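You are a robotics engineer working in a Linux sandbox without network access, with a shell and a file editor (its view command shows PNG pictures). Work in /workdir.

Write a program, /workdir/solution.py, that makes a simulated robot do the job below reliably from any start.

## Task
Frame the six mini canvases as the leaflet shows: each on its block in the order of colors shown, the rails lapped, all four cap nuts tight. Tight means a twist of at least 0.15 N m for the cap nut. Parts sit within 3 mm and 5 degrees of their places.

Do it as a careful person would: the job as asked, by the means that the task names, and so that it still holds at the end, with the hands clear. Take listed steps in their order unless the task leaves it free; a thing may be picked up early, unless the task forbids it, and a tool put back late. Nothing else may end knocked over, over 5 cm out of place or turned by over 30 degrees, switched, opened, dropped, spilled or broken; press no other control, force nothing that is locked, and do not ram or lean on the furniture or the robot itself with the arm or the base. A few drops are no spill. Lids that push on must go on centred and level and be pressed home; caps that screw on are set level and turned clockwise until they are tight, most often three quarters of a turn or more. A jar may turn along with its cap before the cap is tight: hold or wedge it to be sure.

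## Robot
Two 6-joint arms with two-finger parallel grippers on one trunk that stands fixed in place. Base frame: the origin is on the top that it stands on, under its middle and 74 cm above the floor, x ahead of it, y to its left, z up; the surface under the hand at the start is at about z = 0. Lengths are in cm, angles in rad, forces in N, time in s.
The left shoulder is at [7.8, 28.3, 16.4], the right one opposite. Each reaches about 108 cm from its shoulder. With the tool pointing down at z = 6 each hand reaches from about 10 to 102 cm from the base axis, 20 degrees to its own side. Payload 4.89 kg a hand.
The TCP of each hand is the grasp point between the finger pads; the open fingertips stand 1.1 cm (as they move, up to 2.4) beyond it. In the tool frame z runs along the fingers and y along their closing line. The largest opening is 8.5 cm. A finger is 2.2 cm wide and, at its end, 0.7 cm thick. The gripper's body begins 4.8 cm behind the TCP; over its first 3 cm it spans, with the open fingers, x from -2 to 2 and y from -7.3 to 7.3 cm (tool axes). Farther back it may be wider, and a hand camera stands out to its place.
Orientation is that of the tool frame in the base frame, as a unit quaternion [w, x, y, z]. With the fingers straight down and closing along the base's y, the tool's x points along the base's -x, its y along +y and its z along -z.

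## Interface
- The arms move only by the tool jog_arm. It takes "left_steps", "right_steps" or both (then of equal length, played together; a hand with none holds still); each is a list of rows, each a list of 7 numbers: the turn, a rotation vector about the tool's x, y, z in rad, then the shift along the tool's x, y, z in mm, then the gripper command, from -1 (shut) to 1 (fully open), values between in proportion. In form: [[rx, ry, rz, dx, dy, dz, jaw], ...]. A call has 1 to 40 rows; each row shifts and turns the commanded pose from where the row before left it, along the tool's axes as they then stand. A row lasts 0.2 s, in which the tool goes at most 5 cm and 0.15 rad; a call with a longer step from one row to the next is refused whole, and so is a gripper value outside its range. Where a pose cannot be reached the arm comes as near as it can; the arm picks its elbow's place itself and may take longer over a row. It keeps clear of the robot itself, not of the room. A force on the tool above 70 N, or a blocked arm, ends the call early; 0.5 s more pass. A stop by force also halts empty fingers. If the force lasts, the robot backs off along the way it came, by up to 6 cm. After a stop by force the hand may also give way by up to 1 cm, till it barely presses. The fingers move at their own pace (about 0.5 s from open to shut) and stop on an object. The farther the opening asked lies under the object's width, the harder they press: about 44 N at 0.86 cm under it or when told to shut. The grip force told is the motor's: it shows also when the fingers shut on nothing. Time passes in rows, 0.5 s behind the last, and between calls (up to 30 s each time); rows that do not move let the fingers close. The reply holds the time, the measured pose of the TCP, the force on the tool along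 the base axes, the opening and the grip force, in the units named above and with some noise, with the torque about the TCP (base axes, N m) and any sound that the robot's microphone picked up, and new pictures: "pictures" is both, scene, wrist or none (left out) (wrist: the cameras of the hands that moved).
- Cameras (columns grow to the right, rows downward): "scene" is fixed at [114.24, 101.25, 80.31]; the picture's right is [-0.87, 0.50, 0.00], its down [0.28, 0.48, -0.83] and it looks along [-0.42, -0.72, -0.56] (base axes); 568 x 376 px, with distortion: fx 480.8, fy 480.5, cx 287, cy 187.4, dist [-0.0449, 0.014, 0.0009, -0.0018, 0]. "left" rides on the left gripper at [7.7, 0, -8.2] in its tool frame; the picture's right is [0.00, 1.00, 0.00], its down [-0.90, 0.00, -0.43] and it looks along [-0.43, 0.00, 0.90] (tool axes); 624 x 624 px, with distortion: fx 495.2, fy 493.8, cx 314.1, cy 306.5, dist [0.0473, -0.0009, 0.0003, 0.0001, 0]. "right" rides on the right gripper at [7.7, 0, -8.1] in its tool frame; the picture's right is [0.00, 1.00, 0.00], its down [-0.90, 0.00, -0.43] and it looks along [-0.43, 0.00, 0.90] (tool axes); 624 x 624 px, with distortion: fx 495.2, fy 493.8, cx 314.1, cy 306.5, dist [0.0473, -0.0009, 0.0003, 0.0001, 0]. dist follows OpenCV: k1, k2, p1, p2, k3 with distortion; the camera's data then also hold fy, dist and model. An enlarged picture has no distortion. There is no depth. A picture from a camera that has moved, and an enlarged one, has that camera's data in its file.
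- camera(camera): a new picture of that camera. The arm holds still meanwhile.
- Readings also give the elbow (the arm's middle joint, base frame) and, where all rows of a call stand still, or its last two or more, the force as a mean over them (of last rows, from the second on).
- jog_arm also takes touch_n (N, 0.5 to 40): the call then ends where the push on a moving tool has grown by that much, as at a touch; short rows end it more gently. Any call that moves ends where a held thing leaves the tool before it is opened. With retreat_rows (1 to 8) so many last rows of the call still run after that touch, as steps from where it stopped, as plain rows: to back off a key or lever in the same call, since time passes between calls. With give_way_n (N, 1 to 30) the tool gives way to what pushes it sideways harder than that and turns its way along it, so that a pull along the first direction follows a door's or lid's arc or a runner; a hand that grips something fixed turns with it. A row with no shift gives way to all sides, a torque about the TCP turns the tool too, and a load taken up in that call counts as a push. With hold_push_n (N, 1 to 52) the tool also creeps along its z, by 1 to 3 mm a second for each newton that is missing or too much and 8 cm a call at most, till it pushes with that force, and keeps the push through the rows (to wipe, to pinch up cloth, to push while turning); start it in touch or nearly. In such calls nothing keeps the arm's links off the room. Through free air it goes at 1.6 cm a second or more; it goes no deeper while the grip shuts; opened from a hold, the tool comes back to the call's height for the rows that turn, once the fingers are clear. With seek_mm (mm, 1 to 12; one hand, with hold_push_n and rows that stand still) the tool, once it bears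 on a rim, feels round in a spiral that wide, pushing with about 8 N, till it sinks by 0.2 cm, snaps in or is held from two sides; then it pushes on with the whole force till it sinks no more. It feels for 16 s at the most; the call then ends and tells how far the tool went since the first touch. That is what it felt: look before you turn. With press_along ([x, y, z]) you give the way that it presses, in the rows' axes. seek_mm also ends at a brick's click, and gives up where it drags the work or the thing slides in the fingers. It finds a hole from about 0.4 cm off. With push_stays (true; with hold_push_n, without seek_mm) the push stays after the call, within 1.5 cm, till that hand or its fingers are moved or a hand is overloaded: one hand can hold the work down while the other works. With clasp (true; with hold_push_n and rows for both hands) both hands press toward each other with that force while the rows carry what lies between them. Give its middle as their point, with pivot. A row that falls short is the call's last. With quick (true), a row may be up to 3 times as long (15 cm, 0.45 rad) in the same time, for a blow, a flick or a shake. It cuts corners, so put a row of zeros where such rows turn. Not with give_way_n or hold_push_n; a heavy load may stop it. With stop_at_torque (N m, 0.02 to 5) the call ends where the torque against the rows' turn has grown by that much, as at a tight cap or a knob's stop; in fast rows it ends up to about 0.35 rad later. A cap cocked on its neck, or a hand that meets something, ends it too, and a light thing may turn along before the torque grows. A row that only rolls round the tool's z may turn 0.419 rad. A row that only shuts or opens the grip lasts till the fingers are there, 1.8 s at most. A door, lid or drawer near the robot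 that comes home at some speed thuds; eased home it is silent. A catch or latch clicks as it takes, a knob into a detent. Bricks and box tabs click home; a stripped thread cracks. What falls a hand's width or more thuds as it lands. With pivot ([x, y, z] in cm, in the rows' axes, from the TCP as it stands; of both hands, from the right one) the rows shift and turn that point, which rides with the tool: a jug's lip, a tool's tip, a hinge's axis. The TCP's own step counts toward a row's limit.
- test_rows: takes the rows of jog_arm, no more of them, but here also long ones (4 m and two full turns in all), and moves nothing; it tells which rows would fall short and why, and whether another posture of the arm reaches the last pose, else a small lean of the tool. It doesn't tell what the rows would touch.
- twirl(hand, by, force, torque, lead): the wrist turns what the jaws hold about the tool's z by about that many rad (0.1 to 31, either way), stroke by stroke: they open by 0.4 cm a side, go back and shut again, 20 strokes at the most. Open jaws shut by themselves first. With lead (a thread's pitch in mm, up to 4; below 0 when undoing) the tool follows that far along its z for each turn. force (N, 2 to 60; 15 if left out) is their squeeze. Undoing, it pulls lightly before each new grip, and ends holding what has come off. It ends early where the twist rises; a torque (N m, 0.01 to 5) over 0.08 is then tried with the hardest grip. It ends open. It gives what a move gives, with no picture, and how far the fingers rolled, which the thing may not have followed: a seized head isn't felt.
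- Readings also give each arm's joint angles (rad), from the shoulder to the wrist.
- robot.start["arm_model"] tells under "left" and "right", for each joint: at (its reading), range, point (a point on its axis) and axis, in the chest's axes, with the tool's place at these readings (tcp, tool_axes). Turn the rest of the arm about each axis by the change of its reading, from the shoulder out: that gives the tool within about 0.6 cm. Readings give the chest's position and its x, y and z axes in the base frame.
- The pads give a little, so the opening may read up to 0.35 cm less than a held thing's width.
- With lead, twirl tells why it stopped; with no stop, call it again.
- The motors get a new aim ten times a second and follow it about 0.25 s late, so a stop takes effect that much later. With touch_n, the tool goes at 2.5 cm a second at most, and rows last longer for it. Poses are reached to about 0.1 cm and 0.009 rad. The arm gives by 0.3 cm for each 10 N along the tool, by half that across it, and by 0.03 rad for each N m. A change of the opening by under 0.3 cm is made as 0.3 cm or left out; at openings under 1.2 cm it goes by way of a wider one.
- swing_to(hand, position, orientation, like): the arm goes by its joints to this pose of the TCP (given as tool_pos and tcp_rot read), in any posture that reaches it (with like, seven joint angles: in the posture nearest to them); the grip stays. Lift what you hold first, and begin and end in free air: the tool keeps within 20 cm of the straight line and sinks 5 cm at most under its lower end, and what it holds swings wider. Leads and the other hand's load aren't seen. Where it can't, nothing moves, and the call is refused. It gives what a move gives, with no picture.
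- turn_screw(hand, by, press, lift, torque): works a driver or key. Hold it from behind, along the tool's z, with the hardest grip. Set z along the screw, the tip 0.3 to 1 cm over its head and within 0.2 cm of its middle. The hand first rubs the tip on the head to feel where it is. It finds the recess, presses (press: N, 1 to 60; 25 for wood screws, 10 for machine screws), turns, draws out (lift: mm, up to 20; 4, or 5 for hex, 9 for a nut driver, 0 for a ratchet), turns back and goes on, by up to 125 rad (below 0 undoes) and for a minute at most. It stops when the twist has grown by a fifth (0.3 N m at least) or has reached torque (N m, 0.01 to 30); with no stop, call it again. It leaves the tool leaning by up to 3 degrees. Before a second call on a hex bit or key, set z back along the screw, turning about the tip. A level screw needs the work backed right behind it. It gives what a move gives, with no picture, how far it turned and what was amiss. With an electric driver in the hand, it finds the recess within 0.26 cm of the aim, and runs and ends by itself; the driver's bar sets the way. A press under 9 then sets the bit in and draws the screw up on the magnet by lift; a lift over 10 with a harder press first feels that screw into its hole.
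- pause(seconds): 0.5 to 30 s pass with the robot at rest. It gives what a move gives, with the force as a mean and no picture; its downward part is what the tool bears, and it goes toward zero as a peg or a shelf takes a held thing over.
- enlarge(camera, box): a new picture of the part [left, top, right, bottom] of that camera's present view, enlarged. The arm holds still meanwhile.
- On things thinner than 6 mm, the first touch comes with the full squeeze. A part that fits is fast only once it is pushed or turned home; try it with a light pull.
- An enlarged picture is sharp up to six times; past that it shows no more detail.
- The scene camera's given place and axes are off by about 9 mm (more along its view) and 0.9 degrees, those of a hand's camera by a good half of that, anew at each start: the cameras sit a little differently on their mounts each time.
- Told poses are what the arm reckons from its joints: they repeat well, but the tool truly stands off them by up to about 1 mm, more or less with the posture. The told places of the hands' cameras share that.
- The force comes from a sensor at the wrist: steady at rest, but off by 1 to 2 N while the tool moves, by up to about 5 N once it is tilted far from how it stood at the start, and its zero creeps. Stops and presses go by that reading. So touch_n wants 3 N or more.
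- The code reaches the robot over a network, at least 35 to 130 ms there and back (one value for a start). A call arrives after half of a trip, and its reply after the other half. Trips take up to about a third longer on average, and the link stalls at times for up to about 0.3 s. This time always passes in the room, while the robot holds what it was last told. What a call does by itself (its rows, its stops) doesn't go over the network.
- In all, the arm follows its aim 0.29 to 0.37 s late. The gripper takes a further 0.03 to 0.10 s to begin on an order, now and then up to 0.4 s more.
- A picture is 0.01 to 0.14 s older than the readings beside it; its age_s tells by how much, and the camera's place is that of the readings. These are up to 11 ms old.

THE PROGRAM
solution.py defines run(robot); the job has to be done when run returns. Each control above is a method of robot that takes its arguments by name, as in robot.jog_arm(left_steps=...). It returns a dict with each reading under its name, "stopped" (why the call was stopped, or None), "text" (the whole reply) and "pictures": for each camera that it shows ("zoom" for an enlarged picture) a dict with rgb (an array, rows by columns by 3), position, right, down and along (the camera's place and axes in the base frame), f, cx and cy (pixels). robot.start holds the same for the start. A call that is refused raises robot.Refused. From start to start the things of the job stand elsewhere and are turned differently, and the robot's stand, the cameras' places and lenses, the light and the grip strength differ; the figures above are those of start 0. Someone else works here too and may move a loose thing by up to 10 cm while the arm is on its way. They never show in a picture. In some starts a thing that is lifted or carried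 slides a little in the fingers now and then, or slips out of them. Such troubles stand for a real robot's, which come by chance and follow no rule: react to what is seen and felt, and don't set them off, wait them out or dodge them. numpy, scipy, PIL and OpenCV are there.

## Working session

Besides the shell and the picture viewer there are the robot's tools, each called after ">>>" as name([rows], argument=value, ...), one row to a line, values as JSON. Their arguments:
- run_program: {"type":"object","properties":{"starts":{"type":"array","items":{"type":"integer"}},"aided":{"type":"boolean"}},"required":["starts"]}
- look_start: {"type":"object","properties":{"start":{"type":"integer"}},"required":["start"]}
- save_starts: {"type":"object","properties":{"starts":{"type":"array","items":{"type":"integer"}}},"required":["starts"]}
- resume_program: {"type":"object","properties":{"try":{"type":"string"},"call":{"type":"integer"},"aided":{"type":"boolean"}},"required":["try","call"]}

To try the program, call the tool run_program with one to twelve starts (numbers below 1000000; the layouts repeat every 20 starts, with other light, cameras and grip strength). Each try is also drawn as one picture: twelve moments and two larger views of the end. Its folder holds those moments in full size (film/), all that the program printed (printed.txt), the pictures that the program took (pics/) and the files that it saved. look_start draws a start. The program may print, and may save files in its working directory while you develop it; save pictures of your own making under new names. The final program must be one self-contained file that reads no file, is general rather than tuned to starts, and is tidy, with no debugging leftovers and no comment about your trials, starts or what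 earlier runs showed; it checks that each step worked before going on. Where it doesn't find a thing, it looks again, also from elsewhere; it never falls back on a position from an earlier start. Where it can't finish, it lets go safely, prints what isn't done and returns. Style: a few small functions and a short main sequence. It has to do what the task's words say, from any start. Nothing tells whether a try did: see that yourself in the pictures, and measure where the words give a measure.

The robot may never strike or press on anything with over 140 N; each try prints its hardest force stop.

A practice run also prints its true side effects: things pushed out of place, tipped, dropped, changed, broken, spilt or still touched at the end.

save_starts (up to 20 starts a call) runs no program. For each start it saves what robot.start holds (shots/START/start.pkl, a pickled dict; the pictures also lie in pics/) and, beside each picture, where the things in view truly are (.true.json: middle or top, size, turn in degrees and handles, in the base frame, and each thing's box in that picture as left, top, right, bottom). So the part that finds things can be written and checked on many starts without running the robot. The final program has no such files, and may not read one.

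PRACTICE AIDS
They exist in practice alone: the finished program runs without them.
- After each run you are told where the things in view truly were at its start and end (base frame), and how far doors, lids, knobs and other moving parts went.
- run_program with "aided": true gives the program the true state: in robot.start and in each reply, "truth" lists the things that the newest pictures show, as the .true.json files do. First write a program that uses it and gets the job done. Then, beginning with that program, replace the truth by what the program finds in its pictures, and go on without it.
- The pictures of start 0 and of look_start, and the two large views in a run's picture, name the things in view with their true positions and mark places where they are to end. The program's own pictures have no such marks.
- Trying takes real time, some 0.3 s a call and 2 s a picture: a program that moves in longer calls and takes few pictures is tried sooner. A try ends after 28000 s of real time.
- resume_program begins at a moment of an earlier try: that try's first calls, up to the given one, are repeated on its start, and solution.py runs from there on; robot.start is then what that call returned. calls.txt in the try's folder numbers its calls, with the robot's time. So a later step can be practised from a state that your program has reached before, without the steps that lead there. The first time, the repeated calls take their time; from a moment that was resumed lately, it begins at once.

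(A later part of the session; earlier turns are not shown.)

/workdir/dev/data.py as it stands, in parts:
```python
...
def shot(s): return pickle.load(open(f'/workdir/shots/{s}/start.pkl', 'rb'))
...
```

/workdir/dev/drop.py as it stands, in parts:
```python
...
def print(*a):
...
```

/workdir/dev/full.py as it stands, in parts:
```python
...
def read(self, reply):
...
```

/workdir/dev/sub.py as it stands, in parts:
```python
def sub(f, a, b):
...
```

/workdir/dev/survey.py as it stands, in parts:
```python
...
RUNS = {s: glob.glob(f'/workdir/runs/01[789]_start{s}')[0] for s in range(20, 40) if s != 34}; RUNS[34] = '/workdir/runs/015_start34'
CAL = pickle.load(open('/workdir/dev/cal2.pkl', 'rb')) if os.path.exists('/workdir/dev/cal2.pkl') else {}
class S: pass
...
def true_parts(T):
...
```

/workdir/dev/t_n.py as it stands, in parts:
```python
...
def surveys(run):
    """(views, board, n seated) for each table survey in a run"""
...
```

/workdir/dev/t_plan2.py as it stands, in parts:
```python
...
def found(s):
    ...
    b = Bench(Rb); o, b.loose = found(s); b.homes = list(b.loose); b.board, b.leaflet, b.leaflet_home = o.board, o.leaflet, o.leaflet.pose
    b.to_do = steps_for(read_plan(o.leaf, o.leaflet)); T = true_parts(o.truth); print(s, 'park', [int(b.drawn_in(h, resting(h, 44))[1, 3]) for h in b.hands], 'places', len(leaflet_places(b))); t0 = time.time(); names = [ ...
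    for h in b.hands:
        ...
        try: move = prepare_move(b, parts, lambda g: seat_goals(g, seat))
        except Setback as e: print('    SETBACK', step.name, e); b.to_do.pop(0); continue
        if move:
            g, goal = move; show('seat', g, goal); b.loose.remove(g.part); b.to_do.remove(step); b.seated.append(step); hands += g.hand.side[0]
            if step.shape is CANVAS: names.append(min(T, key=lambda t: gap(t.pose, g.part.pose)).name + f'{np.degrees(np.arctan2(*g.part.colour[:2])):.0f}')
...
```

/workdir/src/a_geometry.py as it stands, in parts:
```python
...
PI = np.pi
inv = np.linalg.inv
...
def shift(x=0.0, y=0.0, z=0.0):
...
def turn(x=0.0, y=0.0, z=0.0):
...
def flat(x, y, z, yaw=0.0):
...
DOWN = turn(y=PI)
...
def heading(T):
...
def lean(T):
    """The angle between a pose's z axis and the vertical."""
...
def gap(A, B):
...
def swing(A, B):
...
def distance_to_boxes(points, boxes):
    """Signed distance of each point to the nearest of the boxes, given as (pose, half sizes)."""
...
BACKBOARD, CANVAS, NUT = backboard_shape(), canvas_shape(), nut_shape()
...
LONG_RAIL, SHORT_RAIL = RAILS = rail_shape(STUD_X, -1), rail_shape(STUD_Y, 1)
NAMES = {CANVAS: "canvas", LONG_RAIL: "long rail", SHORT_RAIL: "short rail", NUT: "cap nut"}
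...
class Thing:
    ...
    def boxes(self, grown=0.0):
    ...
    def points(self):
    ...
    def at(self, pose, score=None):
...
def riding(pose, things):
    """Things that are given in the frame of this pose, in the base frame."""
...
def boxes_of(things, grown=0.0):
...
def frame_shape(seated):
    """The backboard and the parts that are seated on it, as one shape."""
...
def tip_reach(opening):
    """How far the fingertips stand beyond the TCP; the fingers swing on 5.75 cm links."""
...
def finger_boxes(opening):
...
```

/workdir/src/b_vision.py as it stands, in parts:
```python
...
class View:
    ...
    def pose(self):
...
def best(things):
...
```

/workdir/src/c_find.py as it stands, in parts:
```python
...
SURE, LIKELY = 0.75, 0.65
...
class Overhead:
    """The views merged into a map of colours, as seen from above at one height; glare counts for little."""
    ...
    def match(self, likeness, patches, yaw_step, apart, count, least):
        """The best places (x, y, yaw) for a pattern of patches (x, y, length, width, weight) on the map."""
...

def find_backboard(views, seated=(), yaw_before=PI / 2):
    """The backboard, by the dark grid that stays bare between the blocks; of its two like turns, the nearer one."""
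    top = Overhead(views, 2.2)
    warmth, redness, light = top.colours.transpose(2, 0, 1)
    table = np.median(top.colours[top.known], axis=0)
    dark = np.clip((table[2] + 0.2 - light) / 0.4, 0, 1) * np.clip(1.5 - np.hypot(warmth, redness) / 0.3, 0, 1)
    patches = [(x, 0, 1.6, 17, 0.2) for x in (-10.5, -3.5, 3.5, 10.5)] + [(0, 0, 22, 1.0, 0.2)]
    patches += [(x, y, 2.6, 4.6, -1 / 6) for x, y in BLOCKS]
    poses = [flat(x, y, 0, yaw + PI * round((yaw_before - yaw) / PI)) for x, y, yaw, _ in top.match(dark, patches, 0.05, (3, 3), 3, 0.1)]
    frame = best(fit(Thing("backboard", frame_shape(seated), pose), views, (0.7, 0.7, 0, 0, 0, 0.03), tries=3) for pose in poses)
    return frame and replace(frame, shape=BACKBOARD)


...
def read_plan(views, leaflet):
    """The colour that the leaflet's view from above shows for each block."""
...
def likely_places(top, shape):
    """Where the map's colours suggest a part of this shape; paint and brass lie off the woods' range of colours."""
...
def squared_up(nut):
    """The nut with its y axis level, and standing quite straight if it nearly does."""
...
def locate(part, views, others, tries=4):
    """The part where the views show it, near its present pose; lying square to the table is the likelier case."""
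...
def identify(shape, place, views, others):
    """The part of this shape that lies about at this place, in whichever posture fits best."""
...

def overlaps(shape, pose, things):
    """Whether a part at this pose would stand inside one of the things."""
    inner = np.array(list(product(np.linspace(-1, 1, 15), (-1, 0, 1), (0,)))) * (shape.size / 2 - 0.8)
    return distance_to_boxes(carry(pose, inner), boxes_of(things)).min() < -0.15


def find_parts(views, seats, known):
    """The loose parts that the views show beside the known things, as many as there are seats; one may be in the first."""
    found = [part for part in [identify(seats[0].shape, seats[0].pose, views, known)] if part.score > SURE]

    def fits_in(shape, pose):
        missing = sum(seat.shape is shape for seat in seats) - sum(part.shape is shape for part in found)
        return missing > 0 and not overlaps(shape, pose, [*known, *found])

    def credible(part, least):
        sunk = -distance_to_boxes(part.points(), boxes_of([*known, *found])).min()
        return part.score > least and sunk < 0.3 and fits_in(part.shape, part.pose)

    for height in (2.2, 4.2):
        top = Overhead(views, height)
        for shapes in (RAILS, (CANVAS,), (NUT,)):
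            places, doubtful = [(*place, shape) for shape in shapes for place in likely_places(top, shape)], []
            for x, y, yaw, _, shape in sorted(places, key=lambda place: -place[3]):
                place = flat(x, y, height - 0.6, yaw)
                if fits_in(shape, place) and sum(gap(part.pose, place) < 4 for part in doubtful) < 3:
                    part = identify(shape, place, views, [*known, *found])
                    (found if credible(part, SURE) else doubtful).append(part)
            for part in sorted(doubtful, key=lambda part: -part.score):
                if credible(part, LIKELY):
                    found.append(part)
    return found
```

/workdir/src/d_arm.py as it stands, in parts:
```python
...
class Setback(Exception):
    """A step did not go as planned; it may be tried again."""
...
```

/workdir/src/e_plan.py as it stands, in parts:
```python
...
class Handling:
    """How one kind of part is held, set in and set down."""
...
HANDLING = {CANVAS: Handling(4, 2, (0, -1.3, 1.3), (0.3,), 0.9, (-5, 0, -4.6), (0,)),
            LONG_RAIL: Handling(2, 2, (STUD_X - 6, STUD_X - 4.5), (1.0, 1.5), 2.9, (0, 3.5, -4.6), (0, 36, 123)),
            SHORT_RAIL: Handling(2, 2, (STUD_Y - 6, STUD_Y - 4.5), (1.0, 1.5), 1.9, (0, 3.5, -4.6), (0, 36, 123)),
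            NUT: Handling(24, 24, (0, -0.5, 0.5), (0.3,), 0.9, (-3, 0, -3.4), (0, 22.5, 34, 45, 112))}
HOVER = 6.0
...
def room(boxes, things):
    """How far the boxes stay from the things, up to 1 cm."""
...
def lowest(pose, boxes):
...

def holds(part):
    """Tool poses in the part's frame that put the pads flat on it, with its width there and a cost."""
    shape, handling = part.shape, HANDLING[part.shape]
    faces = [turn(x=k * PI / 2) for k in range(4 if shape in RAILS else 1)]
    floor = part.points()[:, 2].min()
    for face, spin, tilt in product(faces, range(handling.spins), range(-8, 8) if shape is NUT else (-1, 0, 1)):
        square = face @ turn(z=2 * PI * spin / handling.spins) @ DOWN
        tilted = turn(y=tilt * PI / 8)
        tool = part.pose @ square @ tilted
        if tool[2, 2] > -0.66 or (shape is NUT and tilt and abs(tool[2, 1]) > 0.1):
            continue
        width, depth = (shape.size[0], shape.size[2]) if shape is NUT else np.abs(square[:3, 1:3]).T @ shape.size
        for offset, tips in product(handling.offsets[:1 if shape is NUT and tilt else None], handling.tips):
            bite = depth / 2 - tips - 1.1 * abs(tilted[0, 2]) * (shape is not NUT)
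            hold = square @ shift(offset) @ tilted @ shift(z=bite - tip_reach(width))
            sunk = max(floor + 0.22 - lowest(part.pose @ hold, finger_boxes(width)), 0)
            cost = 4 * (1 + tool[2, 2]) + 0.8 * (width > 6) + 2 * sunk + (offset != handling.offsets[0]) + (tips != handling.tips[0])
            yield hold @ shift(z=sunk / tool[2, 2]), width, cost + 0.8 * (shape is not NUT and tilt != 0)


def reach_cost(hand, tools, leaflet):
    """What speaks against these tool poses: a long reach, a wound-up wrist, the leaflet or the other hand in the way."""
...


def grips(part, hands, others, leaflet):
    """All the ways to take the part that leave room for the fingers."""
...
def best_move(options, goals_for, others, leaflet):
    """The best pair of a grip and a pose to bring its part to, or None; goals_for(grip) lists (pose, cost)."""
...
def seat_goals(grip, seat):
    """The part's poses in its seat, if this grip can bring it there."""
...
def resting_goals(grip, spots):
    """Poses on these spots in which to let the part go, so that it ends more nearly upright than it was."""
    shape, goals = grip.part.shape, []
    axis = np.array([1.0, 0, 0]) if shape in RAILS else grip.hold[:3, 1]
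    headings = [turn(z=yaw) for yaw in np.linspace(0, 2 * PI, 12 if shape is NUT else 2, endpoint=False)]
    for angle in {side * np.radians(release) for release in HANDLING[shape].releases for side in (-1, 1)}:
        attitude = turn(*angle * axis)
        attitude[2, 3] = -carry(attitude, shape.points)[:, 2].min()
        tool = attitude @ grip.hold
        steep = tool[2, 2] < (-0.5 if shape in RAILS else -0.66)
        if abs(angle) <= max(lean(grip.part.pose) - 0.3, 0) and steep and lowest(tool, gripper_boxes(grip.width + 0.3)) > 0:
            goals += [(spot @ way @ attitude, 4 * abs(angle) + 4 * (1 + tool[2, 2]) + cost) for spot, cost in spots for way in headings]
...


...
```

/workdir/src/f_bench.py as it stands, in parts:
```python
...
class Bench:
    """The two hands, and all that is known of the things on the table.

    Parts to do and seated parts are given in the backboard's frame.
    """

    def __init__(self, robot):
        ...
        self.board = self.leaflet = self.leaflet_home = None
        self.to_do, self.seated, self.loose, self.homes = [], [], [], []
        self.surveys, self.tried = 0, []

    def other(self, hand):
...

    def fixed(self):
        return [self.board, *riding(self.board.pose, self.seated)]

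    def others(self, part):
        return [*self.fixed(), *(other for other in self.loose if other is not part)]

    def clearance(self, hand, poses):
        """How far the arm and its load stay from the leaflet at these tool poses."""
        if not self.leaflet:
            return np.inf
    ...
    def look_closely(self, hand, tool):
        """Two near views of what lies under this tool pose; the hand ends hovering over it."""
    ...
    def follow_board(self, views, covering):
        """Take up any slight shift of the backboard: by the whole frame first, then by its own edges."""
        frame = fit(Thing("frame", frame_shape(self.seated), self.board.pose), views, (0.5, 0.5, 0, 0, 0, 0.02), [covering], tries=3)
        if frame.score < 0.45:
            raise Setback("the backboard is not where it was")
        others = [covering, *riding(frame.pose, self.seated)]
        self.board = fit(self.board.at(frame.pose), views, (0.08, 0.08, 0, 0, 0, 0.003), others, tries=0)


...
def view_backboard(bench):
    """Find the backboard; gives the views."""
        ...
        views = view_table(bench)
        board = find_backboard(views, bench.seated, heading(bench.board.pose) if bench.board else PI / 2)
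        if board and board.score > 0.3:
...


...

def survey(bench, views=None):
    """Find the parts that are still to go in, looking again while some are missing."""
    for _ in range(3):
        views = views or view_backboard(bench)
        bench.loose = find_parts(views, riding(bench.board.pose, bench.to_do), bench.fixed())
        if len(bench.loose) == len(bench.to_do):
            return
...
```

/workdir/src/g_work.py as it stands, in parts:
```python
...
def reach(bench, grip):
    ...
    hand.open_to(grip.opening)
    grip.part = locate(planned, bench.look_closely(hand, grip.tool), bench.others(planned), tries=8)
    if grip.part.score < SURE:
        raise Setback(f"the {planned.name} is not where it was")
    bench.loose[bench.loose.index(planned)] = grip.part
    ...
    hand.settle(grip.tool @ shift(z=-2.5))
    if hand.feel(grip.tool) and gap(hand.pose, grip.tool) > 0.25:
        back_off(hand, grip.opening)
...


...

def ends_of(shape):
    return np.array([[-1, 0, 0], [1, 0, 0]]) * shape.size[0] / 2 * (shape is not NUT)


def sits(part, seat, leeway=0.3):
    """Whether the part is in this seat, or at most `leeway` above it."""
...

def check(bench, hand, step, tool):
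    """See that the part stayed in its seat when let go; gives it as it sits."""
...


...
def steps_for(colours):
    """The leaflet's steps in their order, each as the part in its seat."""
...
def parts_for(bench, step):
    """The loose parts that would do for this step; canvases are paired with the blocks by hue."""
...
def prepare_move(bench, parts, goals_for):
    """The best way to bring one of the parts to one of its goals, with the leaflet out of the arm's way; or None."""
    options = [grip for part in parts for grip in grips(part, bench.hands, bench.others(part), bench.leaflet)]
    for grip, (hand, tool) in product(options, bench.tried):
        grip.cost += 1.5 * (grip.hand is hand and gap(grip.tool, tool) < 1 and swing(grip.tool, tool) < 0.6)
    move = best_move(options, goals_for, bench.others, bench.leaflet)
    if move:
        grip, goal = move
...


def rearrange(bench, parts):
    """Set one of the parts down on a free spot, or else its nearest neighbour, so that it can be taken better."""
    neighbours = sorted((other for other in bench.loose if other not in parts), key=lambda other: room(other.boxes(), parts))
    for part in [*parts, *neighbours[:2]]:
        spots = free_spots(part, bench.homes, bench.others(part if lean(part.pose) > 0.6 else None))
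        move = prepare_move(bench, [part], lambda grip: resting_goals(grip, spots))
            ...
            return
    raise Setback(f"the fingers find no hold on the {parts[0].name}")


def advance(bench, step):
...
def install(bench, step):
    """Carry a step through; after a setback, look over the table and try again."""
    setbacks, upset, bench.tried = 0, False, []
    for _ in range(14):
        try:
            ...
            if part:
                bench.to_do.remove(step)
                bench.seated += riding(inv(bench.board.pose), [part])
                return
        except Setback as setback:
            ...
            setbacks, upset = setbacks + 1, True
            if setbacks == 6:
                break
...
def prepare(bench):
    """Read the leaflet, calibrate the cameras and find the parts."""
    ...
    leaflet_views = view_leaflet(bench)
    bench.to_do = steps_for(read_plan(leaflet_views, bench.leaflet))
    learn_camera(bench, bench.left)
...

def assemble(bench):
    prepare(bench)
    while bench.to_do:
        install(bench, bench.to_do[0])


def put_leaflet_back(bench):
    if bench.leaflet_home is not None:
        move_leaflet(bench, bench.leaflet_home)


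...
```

```bash
cd /workdir && kill -- -$(cat /tmp/bash_jobs.1000/3973d3d606ce/pid) 2>/dev/null; cp -r src /tmp/src_ctx6 && cp -r src dev/src_ctx6 && python3 - <<'E'
import sys; sys.path.insert(0,'/workdir/dev'); from sub import sub
# backboard search
sub('c', '''def find_backboard(views, seated=(), yaw_before=PI / 2):
    """The backboard, by the dark grid that stays bare between the blocks; of its two like turns, the nearer one."""
''', '''def find_backboard(views, seated=(), before=None):
    """The backboard: where it was before, or by the dark grid that stays bare between the blocks."""
''')
sub('c', '''    poses = [flat(x, y, 0, yaw + PI * round((yaw_before - yaw) / PI)) for x, y, yaw, _ in top.match(dark, patches, 0.05, (3, 3), 3, 0.1)]
''', '''    poses = [flat(x, y, 0, yaw) for x, y, yaw, _ in top.match(dark, patches, 0.05, (3, 3), 3, 0.1)]
    if before:
        poses = [before.pose, *(pose if swing(pose, before.pose) < PI / 2 else pose @ turn(z=PI) for pose in poses)]
''')
sub('f', 'find_backboard(views, bench.seated, heading(bench.board.pose) if bench.board else PI / 2)', 'find_backboard(views, bench.seated.values(), bench.board)')

# seated parts by step
sub('f', '''    Parts to do and seated parts are given in the backboard's frame.
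''', '''    The steps, and the seated part of each step that is done, are given in the backboard's frame.
''')
sub('f', '''        self.to_do, self.seated, self.loose, self.homes = [], [], [], []
        self.surveys, self.tried = 0, []
''', '''        self.steps, self.seated, self.loose, self.homes = [], {}, [], []
        self.surveys, self.tried = 0, []

    @property
    def to_do(self):
        return [step for step in self.steps if step not in self.seated]
''')
sub('f', '''    def fixed(self):
        return [self.board, *riding(self.board.pose, self.seated)]

    def others(self, part):
        return [*self.fixed(), *(other for other in self.loose if other is not part)]
''', '''    def fixed(self):
        return [self.board, *riding(self.board.pose, self.seated.values())]

    def seated_canvases(self):
        return [(step, part) for step, part in zip(self.seated, self.fixed()[1:]) if step.shape is CANVAS]

    def others(self, part):
        return [*self.fixed(), *(other for other in self.loose if other is not part)]
''')
sub('f', 'frame_shape(self.seated), self.board.pose)', 'frame_shape(self.seated.values()), self.board.pose)')
sub('f', 'riding(frame.pose, self.seated)]', 'riding(frame.pose, self.seated.values())]')
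sub('f', '''def survey(bench, views=None):
    """Find the parts that are still to go in, looking again while some are missing."""
    for _ in range(3):
        views = views or view_backboard(bench)
        bench.loose = find_parts(views, riding(bench.board.pose, bench.to_do), bench.fixed())
''', '''def review_canvases(bench, views):
    """Put back on the list any seated canvas that has been knocked off its block; one that is covered has to wait."""
    for step, canvas in bench.seated_canvases():
        if not (bench.loose and room(canvas.boxes(0.5), bench.loose) < 0):
            del bench.seated[step]
            seen = identify(CANVAS, canvas.pose, views, bench.others(None))
            if seen.score > LIKELY and sits(seen, bench.board.pose @ step.pose):
                bench.seated[step] = canvas.at(inv(bench.board.pose) @ canvas.pose)


def survey(bench, views=None):
    """Find the parts that are still to go in, looking again while some are missing."""
    for _ in range(3):
        views = views or view_backboard(bench)
        bench.loose = find_parts(views, riding(bench.board.pose, bench.to_do), bench.fixed())
        review_canvases(bench, views)
''')
sub('c', '''    found = [part for part in [identify(seats[0].shape, seats[0].pose, views, known)] if part.score > SURE]

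    def fits_in(shape, pose):
        missing = sum(seat.shape is shape for seat in seats) - sum(part.shape is shape for part in found)
        return missing > 0 and not overlaps(shape, pose, [*known, *found])

    def credible(part, least):
        sunk = -distance_to_boxes(part.points(), boxes_of([*known, *found])).min()
        return part.score > least and sunk < 0.3 and fits_in(part.shape, part.pose)

    for height in (2.2, 4.2):
        top = Overhead(views, height)
        for shapes in (RAILS, (CANVAS,), (NUT,)):
            places, doubtful = [(*place, shape) for shape in shapes for place in likely_places(top, shape)], []
            for x, y, yaw, _, shape in sorted(places, key=lambda place: -place[3]):
                place = flat(x, y, height - 0.6, yaw)
                if fits_in(shape, place) and sum(gap(part.pose, place) < 4 for part in doubtful) < 3:
                    part = identify(shape, place, views, [*known, *found])
                    (found if credible(part, SURE) else doubtful).append(part)
            for part in sorted(doubtful, key=lambda part: -part.score):
                if credible(part, LIKELY):
                    found.append(part)
    return found''', '''    found = [part for seat in seats[:1] for part in [identify(seat.shape, seat.pose, views, known)] if part.score > SURE]

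    def fits_in(shape, pose):
        missing = sum(seat.shape is shape for seat in seats) - sum(part.shape is shape for part in found)
        return missing > 0 and not overlaps(shape, pose, [*known, *found])

    def credible(part, least):
        sunk = -distance_to_boxes(part.points(), boxes_of([*known, *found])).min()
        return part.score > least and sunk < 0.3 and fits_in(part.shape, part.pose)

    maps = {height: Overhead(views, height) for height in (2.2, 4.2)}
    for shapes, enough in ((RAILS, SURE), ((CANVAS,), SURE), ((NUT,), 0.84)):
        doubtful = []
        for height, top in maps.items():
            places = [(*place, shape) for shape in shapes for place in likely_places(top, shape)]
            for x, y, yaw, _, shape in sorted(places, key=lambda place: -place[3]):
                place = flat(x, y, height - 0.6, yaw)
                if fits_in(shape, place) and sum(gap(part.pose, place) < 4 for part in doubtful) < 4:
                    part = identify(shape, place, views, [*known, *found])
                    (found if credible(part, enough) else doubtful).append(part)
        for part in sorted(doubtful, key=lambda part: -part.score):
            if credible(part, LIKELY):
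                found.append(part)
    return found''')

# move `sits` ahead of its first use
old = open('/workdir/src/g_work.py').read()
a, b = old.index('def ends_of(shape):'), old.index('def check(bench')
block = old[a:b]
open('/workdir/src/g_work.py', 'w').write(old[:a] + old[b:])
s = open('/workdir/src/c_find.py').read()
k = s.index('def overlaps(')
open('/workdir/src/c_find.py', 'w').write(s[:k] + block + s[k:])

sub('g', '''                bench.to_do.remove(step)
                bench.seated += riding(inv(bench.board.pose), [part])
''', '''                bench.seated[step] = part.at(inv(bench.board.pose) @ part.pose)
''')
sub('g', 'bench.to_do = steps_for(', 'bench.steps = steps_for(')
sub('g', '''def assemble(bench):
    prepare(bench)
    while bench.to_do:
        install(bench, bench.to_do[0])
''', '''def assemble(bench):
    """Do the steps in their order, then look the frame over."""
    prepare(bench)
    for _ in range(2 * len(bench.steps)):
        install(bench, bench.to_do[0])
        if not bench.to_do:
            survey(bench)
        if not bench.to_do:
            return
''')
E
grep -n "def sits" -A6 src/c_find.py; cat dev/sub.py
```

```text
172:def sits(part, seat, leeway=0.3):
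173-    """Whether the part is in this seat, or at most `leeway` above it."""
174-    off = carry(inv(seat) @ part.pose, ends_of(part.shape))
175-    aside = np.abs(np.abs(off) - np.abs(ends_of(part.shape)))[:, :2]
176-    return lean(part.pose) < 0.087 and aside.max() < 0.3 and -0.5 < off[:, 2].min() and off[:, 2].max() < leeway
177-
178-
def sub(f, a, b):
    f = '/workdir/src/' + [n for n in __import__('os').listdir('/workdir/src') if n.startswith(f)][0]
    s = open(f).read(); assert s.count(a) == 1, (f, a, s.count(a)); open(f, 'w').write(s.replace(a, b))
```

```bash
cd /workdir && python3 - <<'E'
import sys; sys.path.insert(0,'/workdir/dev'); from sub import sub
s = open('/workdir/src/e_plan.py').read()
a, b = s.index('def holds(part):'), s.index('def reach_cost(')
s = s[:a] + '''def box_holds(part):
    """Tool poses in a canvas's or rail's frame that put the pads flat on it, with its width there and a cost."""
    handling = HANDLING[part.shape]
    for face, spin, tilt in product(range(4 if part.shape in RAILS else 1), range(handling.spins), (-PI / 8, 0, PI / 8)):
        square = turn(x=face * PI / 2) @ turn(z=2 * PI * spin / handling.spins) @ DOWN
        width, depth = np.abs(square[:3, 1:3]).T @ part.shape.size
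        for offset, tips in product(handling.offsets, handling.tips):
            bite = depth / 2 - tips - 1.1 * abs(np.sin(tilt))
            cost = 0.8 * (width > 6) + 0.8 * (tilt != 0) + (offset != handling.offsets[0]) + (tips != handling.tips[0])
            yield square @ shift(offset) @ turn(y=tilt) @ shift(z=bite - tip_reach(width)), width, cost


def nut_holds(nut):
    """The same for a nut, across its rim; one on its side can also be taken by its flat faces."""
    handling = HANDLING[NUT]
    across = [(turn(z=2 * PI * spin / handling.spins) @ DOWN, NUT.size[0], 0) for spin in range(handling.spins)]
    by_faces = [(turn(x=side * PI / 2), NUT.size[2], 4) for side in (-1, 1)]
    for (square, width, cost), tilt, offset in product(across + by_faces, np.arange(-8, 8) * PI / 8, handling.offsets):
        if abs((nut.pose @ square)[2, 1]) < (0.3 if cost else 0.1) or not tilt:
            bite = NUT.size[2] / 2 - handling.tips[0]
            yield square @ turn(y=tilt) @ shift(offset, 0, bite - tip_reach(width)), width, cost + (offset != 0)


def holds(part):
    """Those of the holds that come from above, drawn back where the fingers would reach below the part."""
    floor = part.points()[:, 2].min()
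    for hold, width, cost in (nut_holds if part.shape is NUT else box_holds)(part):
        steepness = -(part.pose @ hold)[2, 2]
        if steepness > 0.66:
            sunk = max(floor + 0.22 - lowest(part.pose @ hold, finger_boxes(width)), 0)
            yield hold @ shift(z=-sunk / steepness), width, cost + 4 * (1 - steepness) + 2 * sunk


''' + s[b:]
open('/workdir/src/e_plan.py', 'w').write(s)
sub('e', '''    shape, goals = grip.part.shape, []
    axis = np.array([1.0, 0, 0]) if shape in RAILS else grip.hold[:3, 1]
    headings = [turn(z=yaw) for yaw in np.linspace(0, 2 * PI, 12 if shape is NUT else 2, endpoint=False)]
    for angle in {side * np.radians(release) for release in HANDLING[shape].releases for side in (-1, 1)}:
        attitude = turn(*angle * axis)
''', '''    shape, goals = grip.part.shape, []
    axis = np.array([1.0, 0, 0]) if shape in RAILS else grip.hold[:3, 1]
    releases = [angle for angle in np.radians(HANDLING[shape].releases) if angle <= max(lean(grip.part.pose) - 0.3, 0)]
    if abs(axis[2]) > 0.5:
        axis, releases = np.array([0, 1.0, 0]), [PI / 2]
    headings = [turn(z=yaw) for yaw in np.linspace(0, 2 * PI, 12 if shape is NUT else 2, endpoint=False)]
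    for angle in {side * release for release in releases for side in (-1, 1)}:
        attitude = turn(*angle * axis)
''')
sub('e', '''        if abs(angle) <= max(lean(grip.part.pose) - 0.3, 0) and steep and lowest(''', '''        if steep and lowest(''')
sub('e', '''    """Poses on these spots in which to let the part go, so that it ends more nearly upright than it was."""
''', '''    """Poses on these spots in which to let the part go, so that it ends more nearly upright than it was.

    A nut that is held by its flat faces stays on its side.
    """
''')
sub('e', "NUT: Handling(24, 24, (0, -0.5, 0.5),", "NUT: Handling(24, 24, (0, -0.6, 0.6),")

sub('g', '''    grip.part = locate(planned, bench.look_closely(hand, grip.tool), bench.others(planned), tries=8)
    if grip.part.score < SURE:
''', '''    views, others = bench.look_closely(hand, grip.tool), bench.others(planned)
    grip.part = locate(planned, views, others, tries=8)
    if planned.shape is NUT and grip.part.score < 0.85:
        grip.part = best([grip.part, identify(NUT, flat(*grip.part.pose[:3, 3]), views, others)])
    if grip.part.score < SURE:
''')
sub('g', 'gap(hand.pose, grip.tool) > 0.25:', 'gap(hand.pose, grip.tool) > 0.7:')
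sub('g', '''    options = [grip for part in parts for grip in grips(part, bench.hands, bench.others(part), bench.leaflet)]
    for grip, (hand, tool) in product(options, bench.tried):
        grip.cost += 1.5 * (grip.hand is hand and gap(grip.tool, tool) < 1 and swing(grip.tool, tool) < 0.6)
    move = best_move(options, goals_for, bench.others, bench.leaflet)
''', '''    options = []
    for grip in (grip for part in parts for grip in grips(part, bench.hands, bench.others(part), bench.leaflet)):
        failed = [hand for hand, tool in bench.tried if gap(grip.tool, tool) < 2.5 and abs(grip.tool[:3, 1] @ tool[:3, 1]) > 0.9]
        if len(failed) < 2:
            options.append(replace(grip, cost=grip.cost + 1.5 * len(failed) + (grip.hand in failed)))
    move = best_move(options, goals_for, bench.others, bench.leaflet)
''')
sub('g', '''    """Set one of the parts down on a free spot, or else its nearest neighbour, so that it can be taken better."""
    neighbours = sorted((other for other in bench.loose if other not in parts), key=lambda other: room(other.boxes(), parts))
    for part in [*parts, *neighbours[:2]]:
''', '''    """Set one of the parts down on a free spot, or else a neighbour, so that it can be taken better.

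    As a last resort, a seated canvas that hems it in is counted as loose again.
    """
    def spacing(other):
        return room(other.boxes(2.0), parts)

    neighbours = sorted((other for other in bench.loose if other not in parts and spacing(other) < 0), key=spacing)
    for part in [*parts, *neighbours]:
''')
sub('g', '''            return
    raise Setback(f"the fingers find no hold on the {parts[0].name}")
''', '''            return
    step, canvas = min(bench.seated_canvases(), key=lambda pair: spacing(pair[1]), default=(None, None))
    if step is None or spacing(canvas) > -1:
        bench.tried = []
        raise Setback(f"the fingers find no hold on the {parts[0].name}")
    del bench.seated[step]
    bench.loose.append(canvas)
''')
sub('g', 'for _ in range(14):', 'for _ in range(24):')
sub('g', 'if setbacks == 6:', 'if setbacks == 8:')
sub('g', '''    return part


# ---------------------------------------------------------------- the job''', '''    return replace(part, name=NAMES[part.shape])


# ---------------------------------------------------------------- the job''')
E
cd dev && sed -i 's/b.to_do = steps_for/b.steps = steps_for/; s/b.to_do.pop(0); continue/b.seated[step] = step; continue/; s/b.to_do.remove(step); b.seated.append(step)/b.seated[step] = step/' t_plan2.py && cat t_find.py | head -30; (time python3 t_plan2.py 20 21 22 23 24 25 26 27 28 29 > /tmp/p1.txt &  python3 t_plan2.py 30 31 32 33 34 35 36 37 38 39 > /tmp/p2.txt; wait); grep -h "SETBACK\|STUCK\|orange\|Error" /tmp/p1.txt /tmp/p2.txt
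```

```text
from survey import *
def ps(T): return f'[{T[0,3]:.2f} {T[1,3]:.2f} {T[2,3]:.2f} | {np.degrees(heading(T)):.0f} z {T[0,2]:.2f} {T[1,2]:.2f} {T[2,2]:.2f}]'
for s in map(int, sys.argv[1:]):
    o = survey(s); t0 = time.time()
    offs = {h: (c.offset, c.cast) for h, c in o.cam.items()}
    for c in o.cam.values(): c.offset, c.cast = np.eye(4), np.zeros(2)
    b = find_backboard(o.zone)
    for h, c in o.cam.items(): c.offset, c.cast = offs[h]
    parts = find_parts(o.zone, riding(o.board.pose, steps_for([None] * 6)), [o.board]); T = true_parts(o.truth)
    print(s, f'board {b.score:.2f} {gap(b.pose, o.board.pose):.1f}', len(parts), f'{time.time()-t0:.0f}s', ' '.join(f'{p.name[0]}{p.score * 100:.0f}' for p in parts), flush=True)
    for p in parts:
        t = min((t for t in T if t.shape is p.shape), key=lambda t: gap(t.pose, p.pose))
        if gap(t.pose, p.pose) > 0.3 or abs(t.score - np.degrees(lean(p.pose))) > 6: print('   ', p.name, f'{p.score:.2f}', ps(p.pose), f'gap {gap(t.pose, p.pose):.2f} tilt {t.score} {np.degrees(lean(p.pose)):.0f}')
    llllllrrrrllll orange61 pink-2 purple-51 blue-121 teal-158 yellow85 9s
    rlllllrrrrllll orange63 pink1 purple-50 blue-121 teal-158 yellow85 8s
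    llllllrrrrllll orange62 pink-1 purple-54 blue-120 teal-158 yellow84 9s
    llllllrrrrllll orange64 pink-4 purple-52 blue-119 teal-158 yellow88 8s
    llllllrrrrllll orange65 pink-3 purple-50 blue-120 teal-158 yellow87 8s
    llllllrrrrllll orange61 pink-1 purple-51 blue-119 teal-157 yellow85 7s
    llllllrrlrllll orange66 pink-3 purple-51 blue-121 teal-157 yellow88 10s
    llllllrlrrllll orange63 pink0 purple-50 blue-119 teal-158 yellow82 10s
    llllllrrrrllll orange61 pink-2 purple-52 blue-119 teal-158 yellow87 8s
    llllllrrrrllll orange64 pink-8 purple-51 blue-119 teal-157 yellow88 8s
    llllllrrrrllll orange60 pink0 purple-50 blue-122 teal-158 yellow84 8s
    llllllrrrrllll orange61 pink-1 purple-51 blue-119 teal-157 yellow85 8s
    llllllrrrrllll orange71 pink-11 purple-45 blue-126 teal-156 yellow84 8s
    llllllrrrrllll orange62 pink-1 purple-51 blue-119 teal-157 yellow84 11s
    llllllrrrrllll orange61 pink-2 purple-51 blue-121 teal-158 yellow85 10s
    llllllrrrrllll orange65 pink-4 purple-51 blue-121 teal-156 yellow87 8s
    llllllrrrrrlll orange59 pink-1 purple-53 blue-118 teal-157 yellow85 7s
    llllllrrrrllll orange64 pink-1 purple-49 blue-123 teal-158 yellow86 6s
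    llllllrrrrllll orange63 pink-0 purple-51 blue-118 teal-157 yellow84 10s
    llllllrrrrllll orange62 pink-4 purple-52 blue-119 teal-157 yellow89 8s
real	1m27.189s
user	1m25.688s
sys	0m0.370s
```

```bash
cd /workdir/dev && cat > t_hem.py <<'E'
from t_plan2 import *
class Rb: start = shot(0)
o, loose = found(20); rng = np.random.default_rng(1)
def solve(nutpose, shape=NUT, n=12):
    b = Bench(Rb); b.homes = list(loose); b.board, b.leaflet, b.leaflet_home = o.board, o.leaflet, o.leaflet.pose
    b.steps = steps_for(read_plan(o.leaf, o.leaflet)); b.seated = {s: s for s in b.steps[:n]}
    b.loose = [squared_up(Thing('nut', NUT, b.board.pose @ nutpose))] if shape is NUT else [Thing('x', shape, b.board.pose @ nutpose)]; step = b.to_do[0]; out = []
    common.reach = lambda bench, grip: True
    common.lift = lambda bench, grip: bench.loose.remove(grip.part)
    common.set_down = lambda bench, grip, goal: out.append(f'{grip.part.name[:6]} w{grip.width:.1f} c{grip.cost:.1f} lean {np.degrees(lean(goal)):.0f}')
    for _ in range(8):
        parts = parts_for(b, step)
        m = prepare_move(b, parts, lambda g: seat_goals(g, b.board.pose @ step.pose))
        if m: return out + [f'SEAT c{m[0].cost:.1f}']
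        try: rearrange(b, parts)
        except Setback as e: return out + ['FAIL']
side = lambda x, y, z, yaw: flat(x, y, z, np.radians(yaw)) @ turn(y=PI / 2)
if __name__ == '__main__':
    for yaw in (0, 15, 30, 45, 60, 75, 90):
        for g in (0.0, 0.3):
            a = np.radians(yaw); d = 0.7 * np.sin(a) + 1.06 * np.cos(a) + g
            print('outside', yaw, g, solve(side(2, 11.3 + d, 1.03, yaw)))
    print('outside upright', solve(flat(2, 11.3 + 1.06, 0.7)))
    for name, p in dict(across=side(3.5, 4, 2.43, 0), along=side(3.5, 4, 2.5, 90), ygap=side(0, 0, 2.45, 90), cross=flat(3.5, 0, 2.1), railx=side(10.5, 3, 2.45, 0), railalong=side(10.45, 3, 2.45, 90), raily=side(1, 8.4, 2.45, 90), corner=flat(10.4, 8.05, 2.1), tee=flat(3.5, 8.05, 2.1)).items():
        print(name, solve(p))
    for g in (0, 0.4, 0.8, 1.2): print('rail', g, solve(flat(0, -12.4 - g, 1.0), SHORT_RAIL, 8), solve(flat(0, -12.4 - g, 1.0), LONG_RAIL, 6))
E
python3 t_hem.py 2>&1 | grep -v LEAFLET
```

```text
outside 0 0.0 ['nut w1.4 c5.8 lean 90', 'SEAT c0.5']
outside 0 0.3 ['nut w1.4 c5.8 lean 90', 'SEAT c0.5']
outside 15 0.0 ['nut w1.4 c7.2 lean 90', 'SEAT c0.5']
outside 15 0.3 ['nut w1.4 c6.5 lean 90', 'SEAT c0.5']
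outside 30 0.0 ['nut w1.4 c9.6 lean 90', 'SEAT c0.5']
outside 30 0.3 ['nut w1.4 c7.8 lean 90', 'SEAT c0.5']
outside 45 0.0 ['nut w1.4 c11.5 lean 90', 'SEAT c0.8']
outside 45 0.3 ['nut w2.1 c9.6 lean 0', 'SEAT c0.6']
outside 60 0.0 ['nut w2.1 c9.3 lean 0', 'SEAT c0.6']
outside 60 0.3 ['nut w2.1 c7.0 lean 0', 'SEAT c0.6']
outside 75 0.0 ['nut w2.1 c6.9 lean 0', 'SEAT c0.5']
outside 75 0.3 ['nut w2.1 c4.3 lean 23', 'SEAT c0.5']
outside 90 0.0 ['nut w2.1 c4.6 lean 23', 'SEAT c0.5']
outside 90 0.3 ['nut w2.1 c2.5 lean 23', 'SEAT c0.5']
outside upright ['SEAT c5.6']
across ['canvas w5.0 c7.0 lean 0', 'nut w2.1 c4.4 lean 45', 'SEAT c0.8']
along ['canvas w5.0 c7.1 lean 0', 'nut w1.4 c5.8 lean 90', 'SEAT c0.6']
ygap ['canvas w5.0 c1.9 lean 0', 'canvas w5.0 c1.8 lean 0', 'nut w2.1 c1.2 lean 34', 'SEAT c0.5']
cross ['canvas w5.0 c1.9 lean 0', 'canvas w5.0 c1.9 lean 0', 'SEAT c2.5']
railx ['canvas w5.0 c2.9 lean 0', 'nut w2.1 c9.7 lean 45', 'SEAT c0.6']
railalong ['canvas w5.0 c2.9 lean 0', 'nut w1.4 c5.8 lean 90', 'SEAT c0.8']
raily ['canvas w5.0 c1.8 lean 0', 'FAIL']
corner ['canvas w5.0 c1.9 lean 0', 'FAIL']
tee ['canvas w5.0 c1.9 lean 0', 'canvas w5.0 c1.8 lean 0', 'nut w2.1 c7.1 lean 0', 'SEAT c0.5']
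rail 0 ['FAIL'] ['SEAT c4.0']
rail 0.4 ['FAIL'] ['SEAT c4.0']
rail 0.8 ['FAIL'] ['SEAT c4.0']
rail 1.2 ['FAIL'] ['SEAT c2.4']
```

```bash
cd /workdir/dev && cat > t_rev.py <<'E'
from t_n import *
steps = steps_for([None] * 6)
for run in sys.argv[1:]:
    for get, board, n in surveys(run)[1::2]:
        if n == 0: continue
        views = get(); seated = riding(board.pose, steps[:n]); row = []
        for c in seated[:6]:
            seen = identify(CANVAS, c.pose, views, [board] + [s for s in seated if s is not c]); off = (inv(c.pose) @ seen.pose)[:3, 3]
            row.append(f'{seen.score:.2f}' + ('' if sits(seen, c.pose) else f'!{np.round(off, 2)}{np.degrees(lean(seen.pose)):.0f}'))
        print(run, n, *row, flush=True)
E
(OMP_NUM_THREADS=1 timeout 560 python3 t_find.py $(seq 20 39) > /tmp/f1.txt 2>&1 & OMP_NUM_THREADS=1 timeout 560 python3 t_rev.py 028_start23 028_start26 025_start55 025_start57 025_start59 025_start52 027_start56 027_start79 024_start65 > /tmp/f2.txt 2>&1; wait); cat /tmp/f1.txt /tmp/f2.txt
```

```text
20 board 0.50 0.6 14 42s l86 s83 s84 l84 c88 c87 c89 c82 c88 c87 c94 c93 c93 c88
21 board 0.68 0.5 14 41s s78 l83 s85 l81 c88 c87 c86 c78 c88 c87 c93 c94 c93 c89
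22 board 0.43 0.5 14 44s l81 s82 s84 l86 c87 c87 c84 c77 c86 c83 c93 c94 c93 c87
23 board 0.45 0.5 14 37s s81 l89 s87 l87 c89 c88 c92 c82 c87 c88 c94 c95 c95 c92
24 board 0.52 0.4 14 40s s82 l83 s83 l82 c88 c87 c88 c84 c84 c85 c93 c94 c91 c93
25 board 0.70 0.4 14 51s s78 l84 s83 l85 c84 c86 c87 c77 c83 c84 c94 c94 c88 c90
26 board 0.52 0.4 14 37s l78 l81 s83 s85 c85 c92 c89 c83 c85 c85 c94 c94 c93 c92
    canvas 0.92 [44.95 45.54 1.23 | 136 z -0.00 0.00 1.00] gap 0.31 tilt 0 0
27 board 0.64 0.6 14 37s l85 l85 s85 s84 c79 c84 c91 c75 c83 c87 c93 c93 c93 c93
28 board 0.59 0.1 14 31s s90 l87 s84 l84 c90 c92 c86 c81 c87 c84 c94 c94 c95 c92
29 board 0.64 0.1 14 67s l83 l87 s83 s86 c80 c83 c83 c81 c86 c72 c92 c92 c92 c86
30 board 0.74 0.3 14 45s l85 s80 s89 l88 c87 c84 c86 c87 c88 c79 c93 c94 c94 c90
    canvas 0.79 [43.98 39.33 3.25 | -1 z -0.07 -0.05 1.00] gap 1.84 tilt 0 5
31 board 0.61 0.4 14 41s s81 l83 s84 l84 c84 c88 c83 c81 c84 c82 c91 c90 c91 c89
028_start23 2 0.77 0.68
028_start23 3 0.95 0.88 0.86
028_start23 5 0.97 0.84 0.85 0.75 0.85
028_start23 6 0.91 0.87 0.85 0.85 0.88 0.85
028_start23 8 0.96 0.83 0.66![-0.09  0.19  0.43]0 0.92 0.86 0.71
028_start23 9 0.97 0.84 0.67 0.91 0.86 0.71
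028_start23 9 0.93 0.91 0.61 0.85 0.89 0.74
028_start23 10 0.96 0.87 0.83 0.91 0.86 0.90
028_start23 12 0.96 0.90 0.91 0.92![-0.03  0.59  0.13]20 0.85 0.88
028_start23 12 0.92 0.90 0.85 0.90![0.   0.57 0.2 ]20 0.90 0.90
028_start23 12 0.95 0.86 0.84 0.90![-0.01  0.6   0.2 ]20 0.86 0.90
028_start26 2 0.92 0.89
028_start26 4 0.92 0.89 0.88 0.88
028_start26 6 0.92 0.88 0.87 0.76 0.71 0.78
028_start26 8 0.91 0.84 0.88 0.64 0.66 0.93
028_start26 10 0.91 0.64![-0.11  0.91  1.68]0 0.85 0.85 0.87 0.93
028_start26 12 0.91 0.87 0.84 0.85 0.88 0.92
028_start26 13 0.91 0.88 0.84 0.86 0.87 0.93
025_start55 4 0.91 0.92 0.95 0.89
025_start55 4 0.90 0.93 0.92 0.92
025_start55 13 0.90 0.86 0.88 0.88 0.85 0.91
025_start57 7 0.92 0.89 0.88 0.88 0.88 0.93
025_start57 11 0.94 0.94 0.91 0.92 0.92 0.95
mismatch 025_start59 4 2
025_start52 12 0.85 0.83 0.89 0.80 0.85 0.86
027_start56 9 0.93 0.89 0.75![-0.04  0.37  0.24]16 0.89 0.89 0.92
027_start79 12 0.97 0.88 0.87 0.88 0.82 0.88![ 0.08 -0.12  0.3 ]0
024_start65 10 0.87 0.88 0.84 0.84 0.89 0.90
```

```bash
cd /workdir/dev && cat > /tmp/t30.py <<'E'
import sys; sys.path.insert(0,'/workdir/dev')
from survey import *
import common
def ps(T): return f'[{T[0,3]:.2f} {T[1,3]:.2f} {T[2,3]:.2f} | {np.degrees(heading(T)):.0f} z {T[0,2]:.2f} {T[1,2]:.2f} {T[2,2]:.2f}]'
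_id = common.identify
def ident(shape, place, views, others):
    r = _id(shape, place, views, others)
    if shape is CANVAS: print('     ', ps(place), '->', ps(r.pose), f'{r.score:.2f}', r.colour)
    return r
common.identify = ident
for s in (30, 29):
    o = survey(s)
    parts = find_parts(o.zone, riding(o.board.pose, steps_for([None] * 6)), [o.board]); print([(t.name, ps(t.pose)) for t in true_parts(o.truth) if t.shape is CANVAS and 'yel' in t.name])
E
python3 /tmp/t30.py
```

```text
      [50.33 8.34 2.57 | -178 z 0.00 0.00 1.00] -> [49.25 9.38 1.81 | -178 z 0.01 0.18 0.98] 0.50 [0.009 0.003 4.403]
      [44.50 39.50 1.60 | 0 z 0.00 0.00 1.00] -> [44.53 39.59 1.53 | 0 z 0.00 -0.00 1.00] 0.87 [-0.229 -0.555  5.072]
      [59.00 30.75 1.60 | 97 z 0.00 0.00 1.00] -> [59.23 30.93 1.52 | 98 z 0.00 -0.00 1.00] 0.84 [-0.575 -0.365  4.965]
      [44.50 31.00 1.60 | 0 z 0.00 0.00 1.00] -> [44.54 31.09 1.56 | -0 z -0.00 0.00 1.00] 0.86 [-0.312  0.264  5.027]
      [55.25 39.25 1.60 | 0 z 0.00 0.00 1.00] -> [55.54 39.62 1.51 | 0 z 0.00 0.00 1.00] 0.75 [0.    0.526 5.222]
      [49.25 21.25 1.60 | 0 z 0.00 0.00 1.00] -> [49.46 21.69 1.49 | 2 z -0.00 -0.00 1.00] 0.87 [0.745 0.427 4.997]
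      [65.25 22.25 1.60 | 179 z 0.00 0.00 1.00] -> [66.16 22.72 1.49 | 173 z 0.00 -0.00 1.00] 0.88 [1.149 0.115 5.039]
      [54.25 39.75 1.60 | 89 z 0.00 0.00 1.00] -> [54.17 40.17 1.50 | 89 z -0.00 0.00 1.00] 0.62 [0.011 0.439 5.19 ]
      [56.25 39.25 1.60 | 7 z 0.00 0.00 1.00] -> [55.54 39.62 1.51 | 0 z -0.00 0.00 1.00] 0.75 [0.    0.526 5.222]
      [54.00 38.75 1.60 | 89 z 0.00 0.00 1.00] -> [54.17 40.17 1.50 | 89 z -0.00 -0.00 1.00] 0.62 [0.011 0.439 5.19 ]
      [58.00 30.75 3.60 | 104 z 0.00 0.00 1.00] -> [59.08 30.87 1.68 | 99 z 0.00 -0.00 1.00] 0.78 [-0.601 -0.376  4.962]
      [44.00 39.50 3.60 | 0 z 0.00 0.00 1.00] -> [43.98 39.33 3.25 | -1 z -0.07 -0.05 1.00] 0.79 [-0.223 -0.534  5.04 ]
[('yellow', '[66.10 22.60 1.50 | -8 z 0.00 0.00 1.00]')]
      [64.60 7.23 2.57 | 107 z 0.00 0.00 1.00] -> [64.80 8.50 2.35 | 107 z 0.00 -0.00 1.00] 0.35 [0.249 0.108 4.459]
      [49.25 39.50 1.60 | 179 z 0.00 0.00 1.00] -> [49.43 39.57 1.53 | 180 z -0.00 -0.00 1.00] 0.80 [-0.252 -0.606  5.113]
      [60.25 31.25 1.60 | 179 z 0.00 0.00 1.00] -> [60.45 31.09 1.49 | -180 z -0.00 0.00 1.00] 0.83 [-0.561 -0.316  5.103]
      [49.25 31.00 1.60 | 0 z 0.00 0.00 1.00] -> [49.45 31.07 1.56 | -0 z -0.00 -0.00 1.00] 0.83 [-0.353  0.285  5.046]
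      [60.00 39.25 1.60 | 0 z 0.00 0.00 1.00] -> [60.42 39.59 1.51 | 0 z 0.00 0.00 1.00] 0.72 [-0.062  0.44   5.286]
      [49.25 22.25 1.60 | 179 z 0.00 0.00 1.00] -> [49.45 22.59 1.55 | 180 z -0.00 0.00 1.00] 0.81 [0.747 0.365 5.053]
      [64.50 23.00 1.60 | 164 z 0.00 0.00 1.00] -> [65.78 22.51 1.38 | 164 z 0.00 0.00 1.00] 0.53 [0.83  0.09  5.133]
      [63.75 21.00 1.60 | 89 z 0.00 0.00 1.00] -> [64.51 21.80 1.53 | 75 z 0.00 0.00 1.00] 0.86 [0.863 0.032 5.19 ]
      [59.00 39.25 1.60 | 179 z 0.00 0.00 1.00] -> [60.42 39.59 1.51 | -180 z 0.00 0.00 1.00] 0.72 [-0.062  0.44   5.286]
      [61.00 39.25 1.60 | 7 z 0.00 0.00 1.00] -> [60.42 39.59 1.51 | 0 z 0.00 0.00 1.00] 0.72 [-0.062  0.44   5.286]
      [60.25 40.25 1.60 | 171 z 0.00 0.00 1.00] -> [60.42 39.59 1.52 | -180 z -0.00 -0.00 1.00] 0.72 [-0.062  0.44   5.286]
      [59.25 30.75 3.60 | 179 z 0.00 0.00 1.00] -> [60.31 31.11 1.55 | 180 z -0.02 0.05 1.00] 0.76 [-0.582 -0.344  5.061]
      [49.00 31.25 3.60 | 0 z 0.00 0.00 1.00] -> [49.44 31.07 1.58 | -0 z 0.00 -0.00 1.00] 0.81 [-0.352  0.283  5.04 ]
      [49.00 39.25 3.60 | 0 z 0.00 0.00 1.00] -> [48.65 39.32 3.18 | -0 z 0.00 0.00 1.00] 0.69 [-0.279 -0.641  5.08 ]
      [49.00 38.25 3.60 | 0 z 0.00 0.00 1.00] -> [49.41 39.57 1.54 | -0 z -0.00 -0.00 1.00] 0.85 [-0.247 -0.599  5.118]
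      [63.25 23.75 3.60 | 164 z 0.00 0.00 1.00] -> [63.06 22.85 3.75 | 152 z 0.76 -0.16 0.63] 0.51 [1.004 0.072 5.123]
      [49.00 30.25 3.60 | 0 z 0.00 0.00 1.00] -> [48.40 30.02 4.22 | 3 z 0.13 -0.13 0.98] 0.57 [-0.289  0.271  4.982]
      [63.00 22.75 3.60 | 179 z 0.00 0.00 1.00] -> [65.29 22.27 2.12 | 162 z -0.00 0.08 1.00] 0.54 [0.741 0.086 5.132]
      [47.75 38.75 3.60 | 89 z 0.00 0.00 1.00] -> [47.53 39.15 3.63 | 90 z -0.22 -0.12 0.97] 0.58 [-0.187 -0.447  5.007]
      [59.50 31.75 3.60 | 171 z 0.00 0.00 1.00] -> [60.31 31.11 1.56 | 180 z -0.02 0.05 1.00] 0.76 [-0.582 -0.347  5.066]
      [62.75 21.75 3.60 | 164 z 0.00 0.00 1.00] -> [65.34 22.22 1.98 | 162 z -0.00 0.00 1.00] 0.55 [0.79  0.084 5.135]
      [50.00 38.75 3.60 | 82 z 0.00 0.00 1.00] -> [50.35 39.97 1.25 | 90 z 0.01 0.26 0.96] 0.55 [-0.21  -0.518  5.156]
      [48.00 31.00 3.60 | 97 z 0.00 0.00 1.00] -> [48.11 30.77 7.15 | 88 z 0.12 0.10 0.99] 0.58 [-0.208  0.177  5.054]
      [48.75 23.75 3.60 | 179 z 0.00 0.00 1.00] -> [48.80 22.58 2.51 | -179 z -0.19 0.01 0.98] 0.65 [0.83  0.398 4.964]
      [49.00 21.25 3.60 | 0 z 0.00 0.00 1.00] -> [49.34 21.72 2.62 | 1 z -0.00 -0.00 1.00] 0.64 [0.734 0.374 4.969]
      [50.00 31.00 3.60 | 104 z 0.00 0.00 1.00] -> [48.40 30.65 6.28 | 89 z 0.03 0.08 1.00] 0.50 [-0.237  0.186  5.075]
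      [62.50 20.75 3.60 | 156 z 0.00 0.00 1.00] -> [64.99 20.65 1.61 | 165 z -0.00 -0.00 1.00] 0.55 [0.747 0.078 5.117]
      [48.75 22.50 3.60 | 179 z 0.00 0.00 1.00] -> [49.39 22.55 2.12 | 180 z 0.00 0.00 1.00] 0.79 [0.754 0.376 5.031]
      [58.25 31.00 3.60 | 7 z 0.00 0.00 1.00] -> [60.10 31.08 1.57 | -0 z 0.00 -0.00 1.00] 0.72 [-0.574 -0.318  5.046]
      [50.25 22.50 3.60 | 89 z 0.00 0.00 1.00] -> [50.19 22.69 4.77 | 89 z -0.00 0.00 1.00] 0.49 [0.522 0.254 5.039]
      [62.75 19.25 3.60 | 7 z 0.00 0.00 1.00] -> [64.00 21.92 2.23 | 20 z 0.62 -0.50 0.61] 0.56 [0.994 0.061 5.101]
      [60.50 31.25 3.60 | 89 z 0.00 0.00 1.00] -> [61.46 30.16 1.42 | 90 z -0.00 -0.00 1.00] 0.50 [0.408 0.159 4.984]
      [66.50 -23.75 3.60 | 164 z 0.00 0.00 1.00] -> [65.53 -23.53 4.46 | 171 z -0.00 0.00 1.00] 0.43 [0.409 0.173 4.838]
      [64.75 -40.50 3.60 | 179 z 0.00 0.00 1.00] -> [65.51 -39.66 3.31 | 171 z -0.00 0.00 1.00] 0.44 [0.466 0.194 4.744]
[('yellow', '[64.60 21.70 1.50 | 74 z 0.00 0.00 1.00]')]
```

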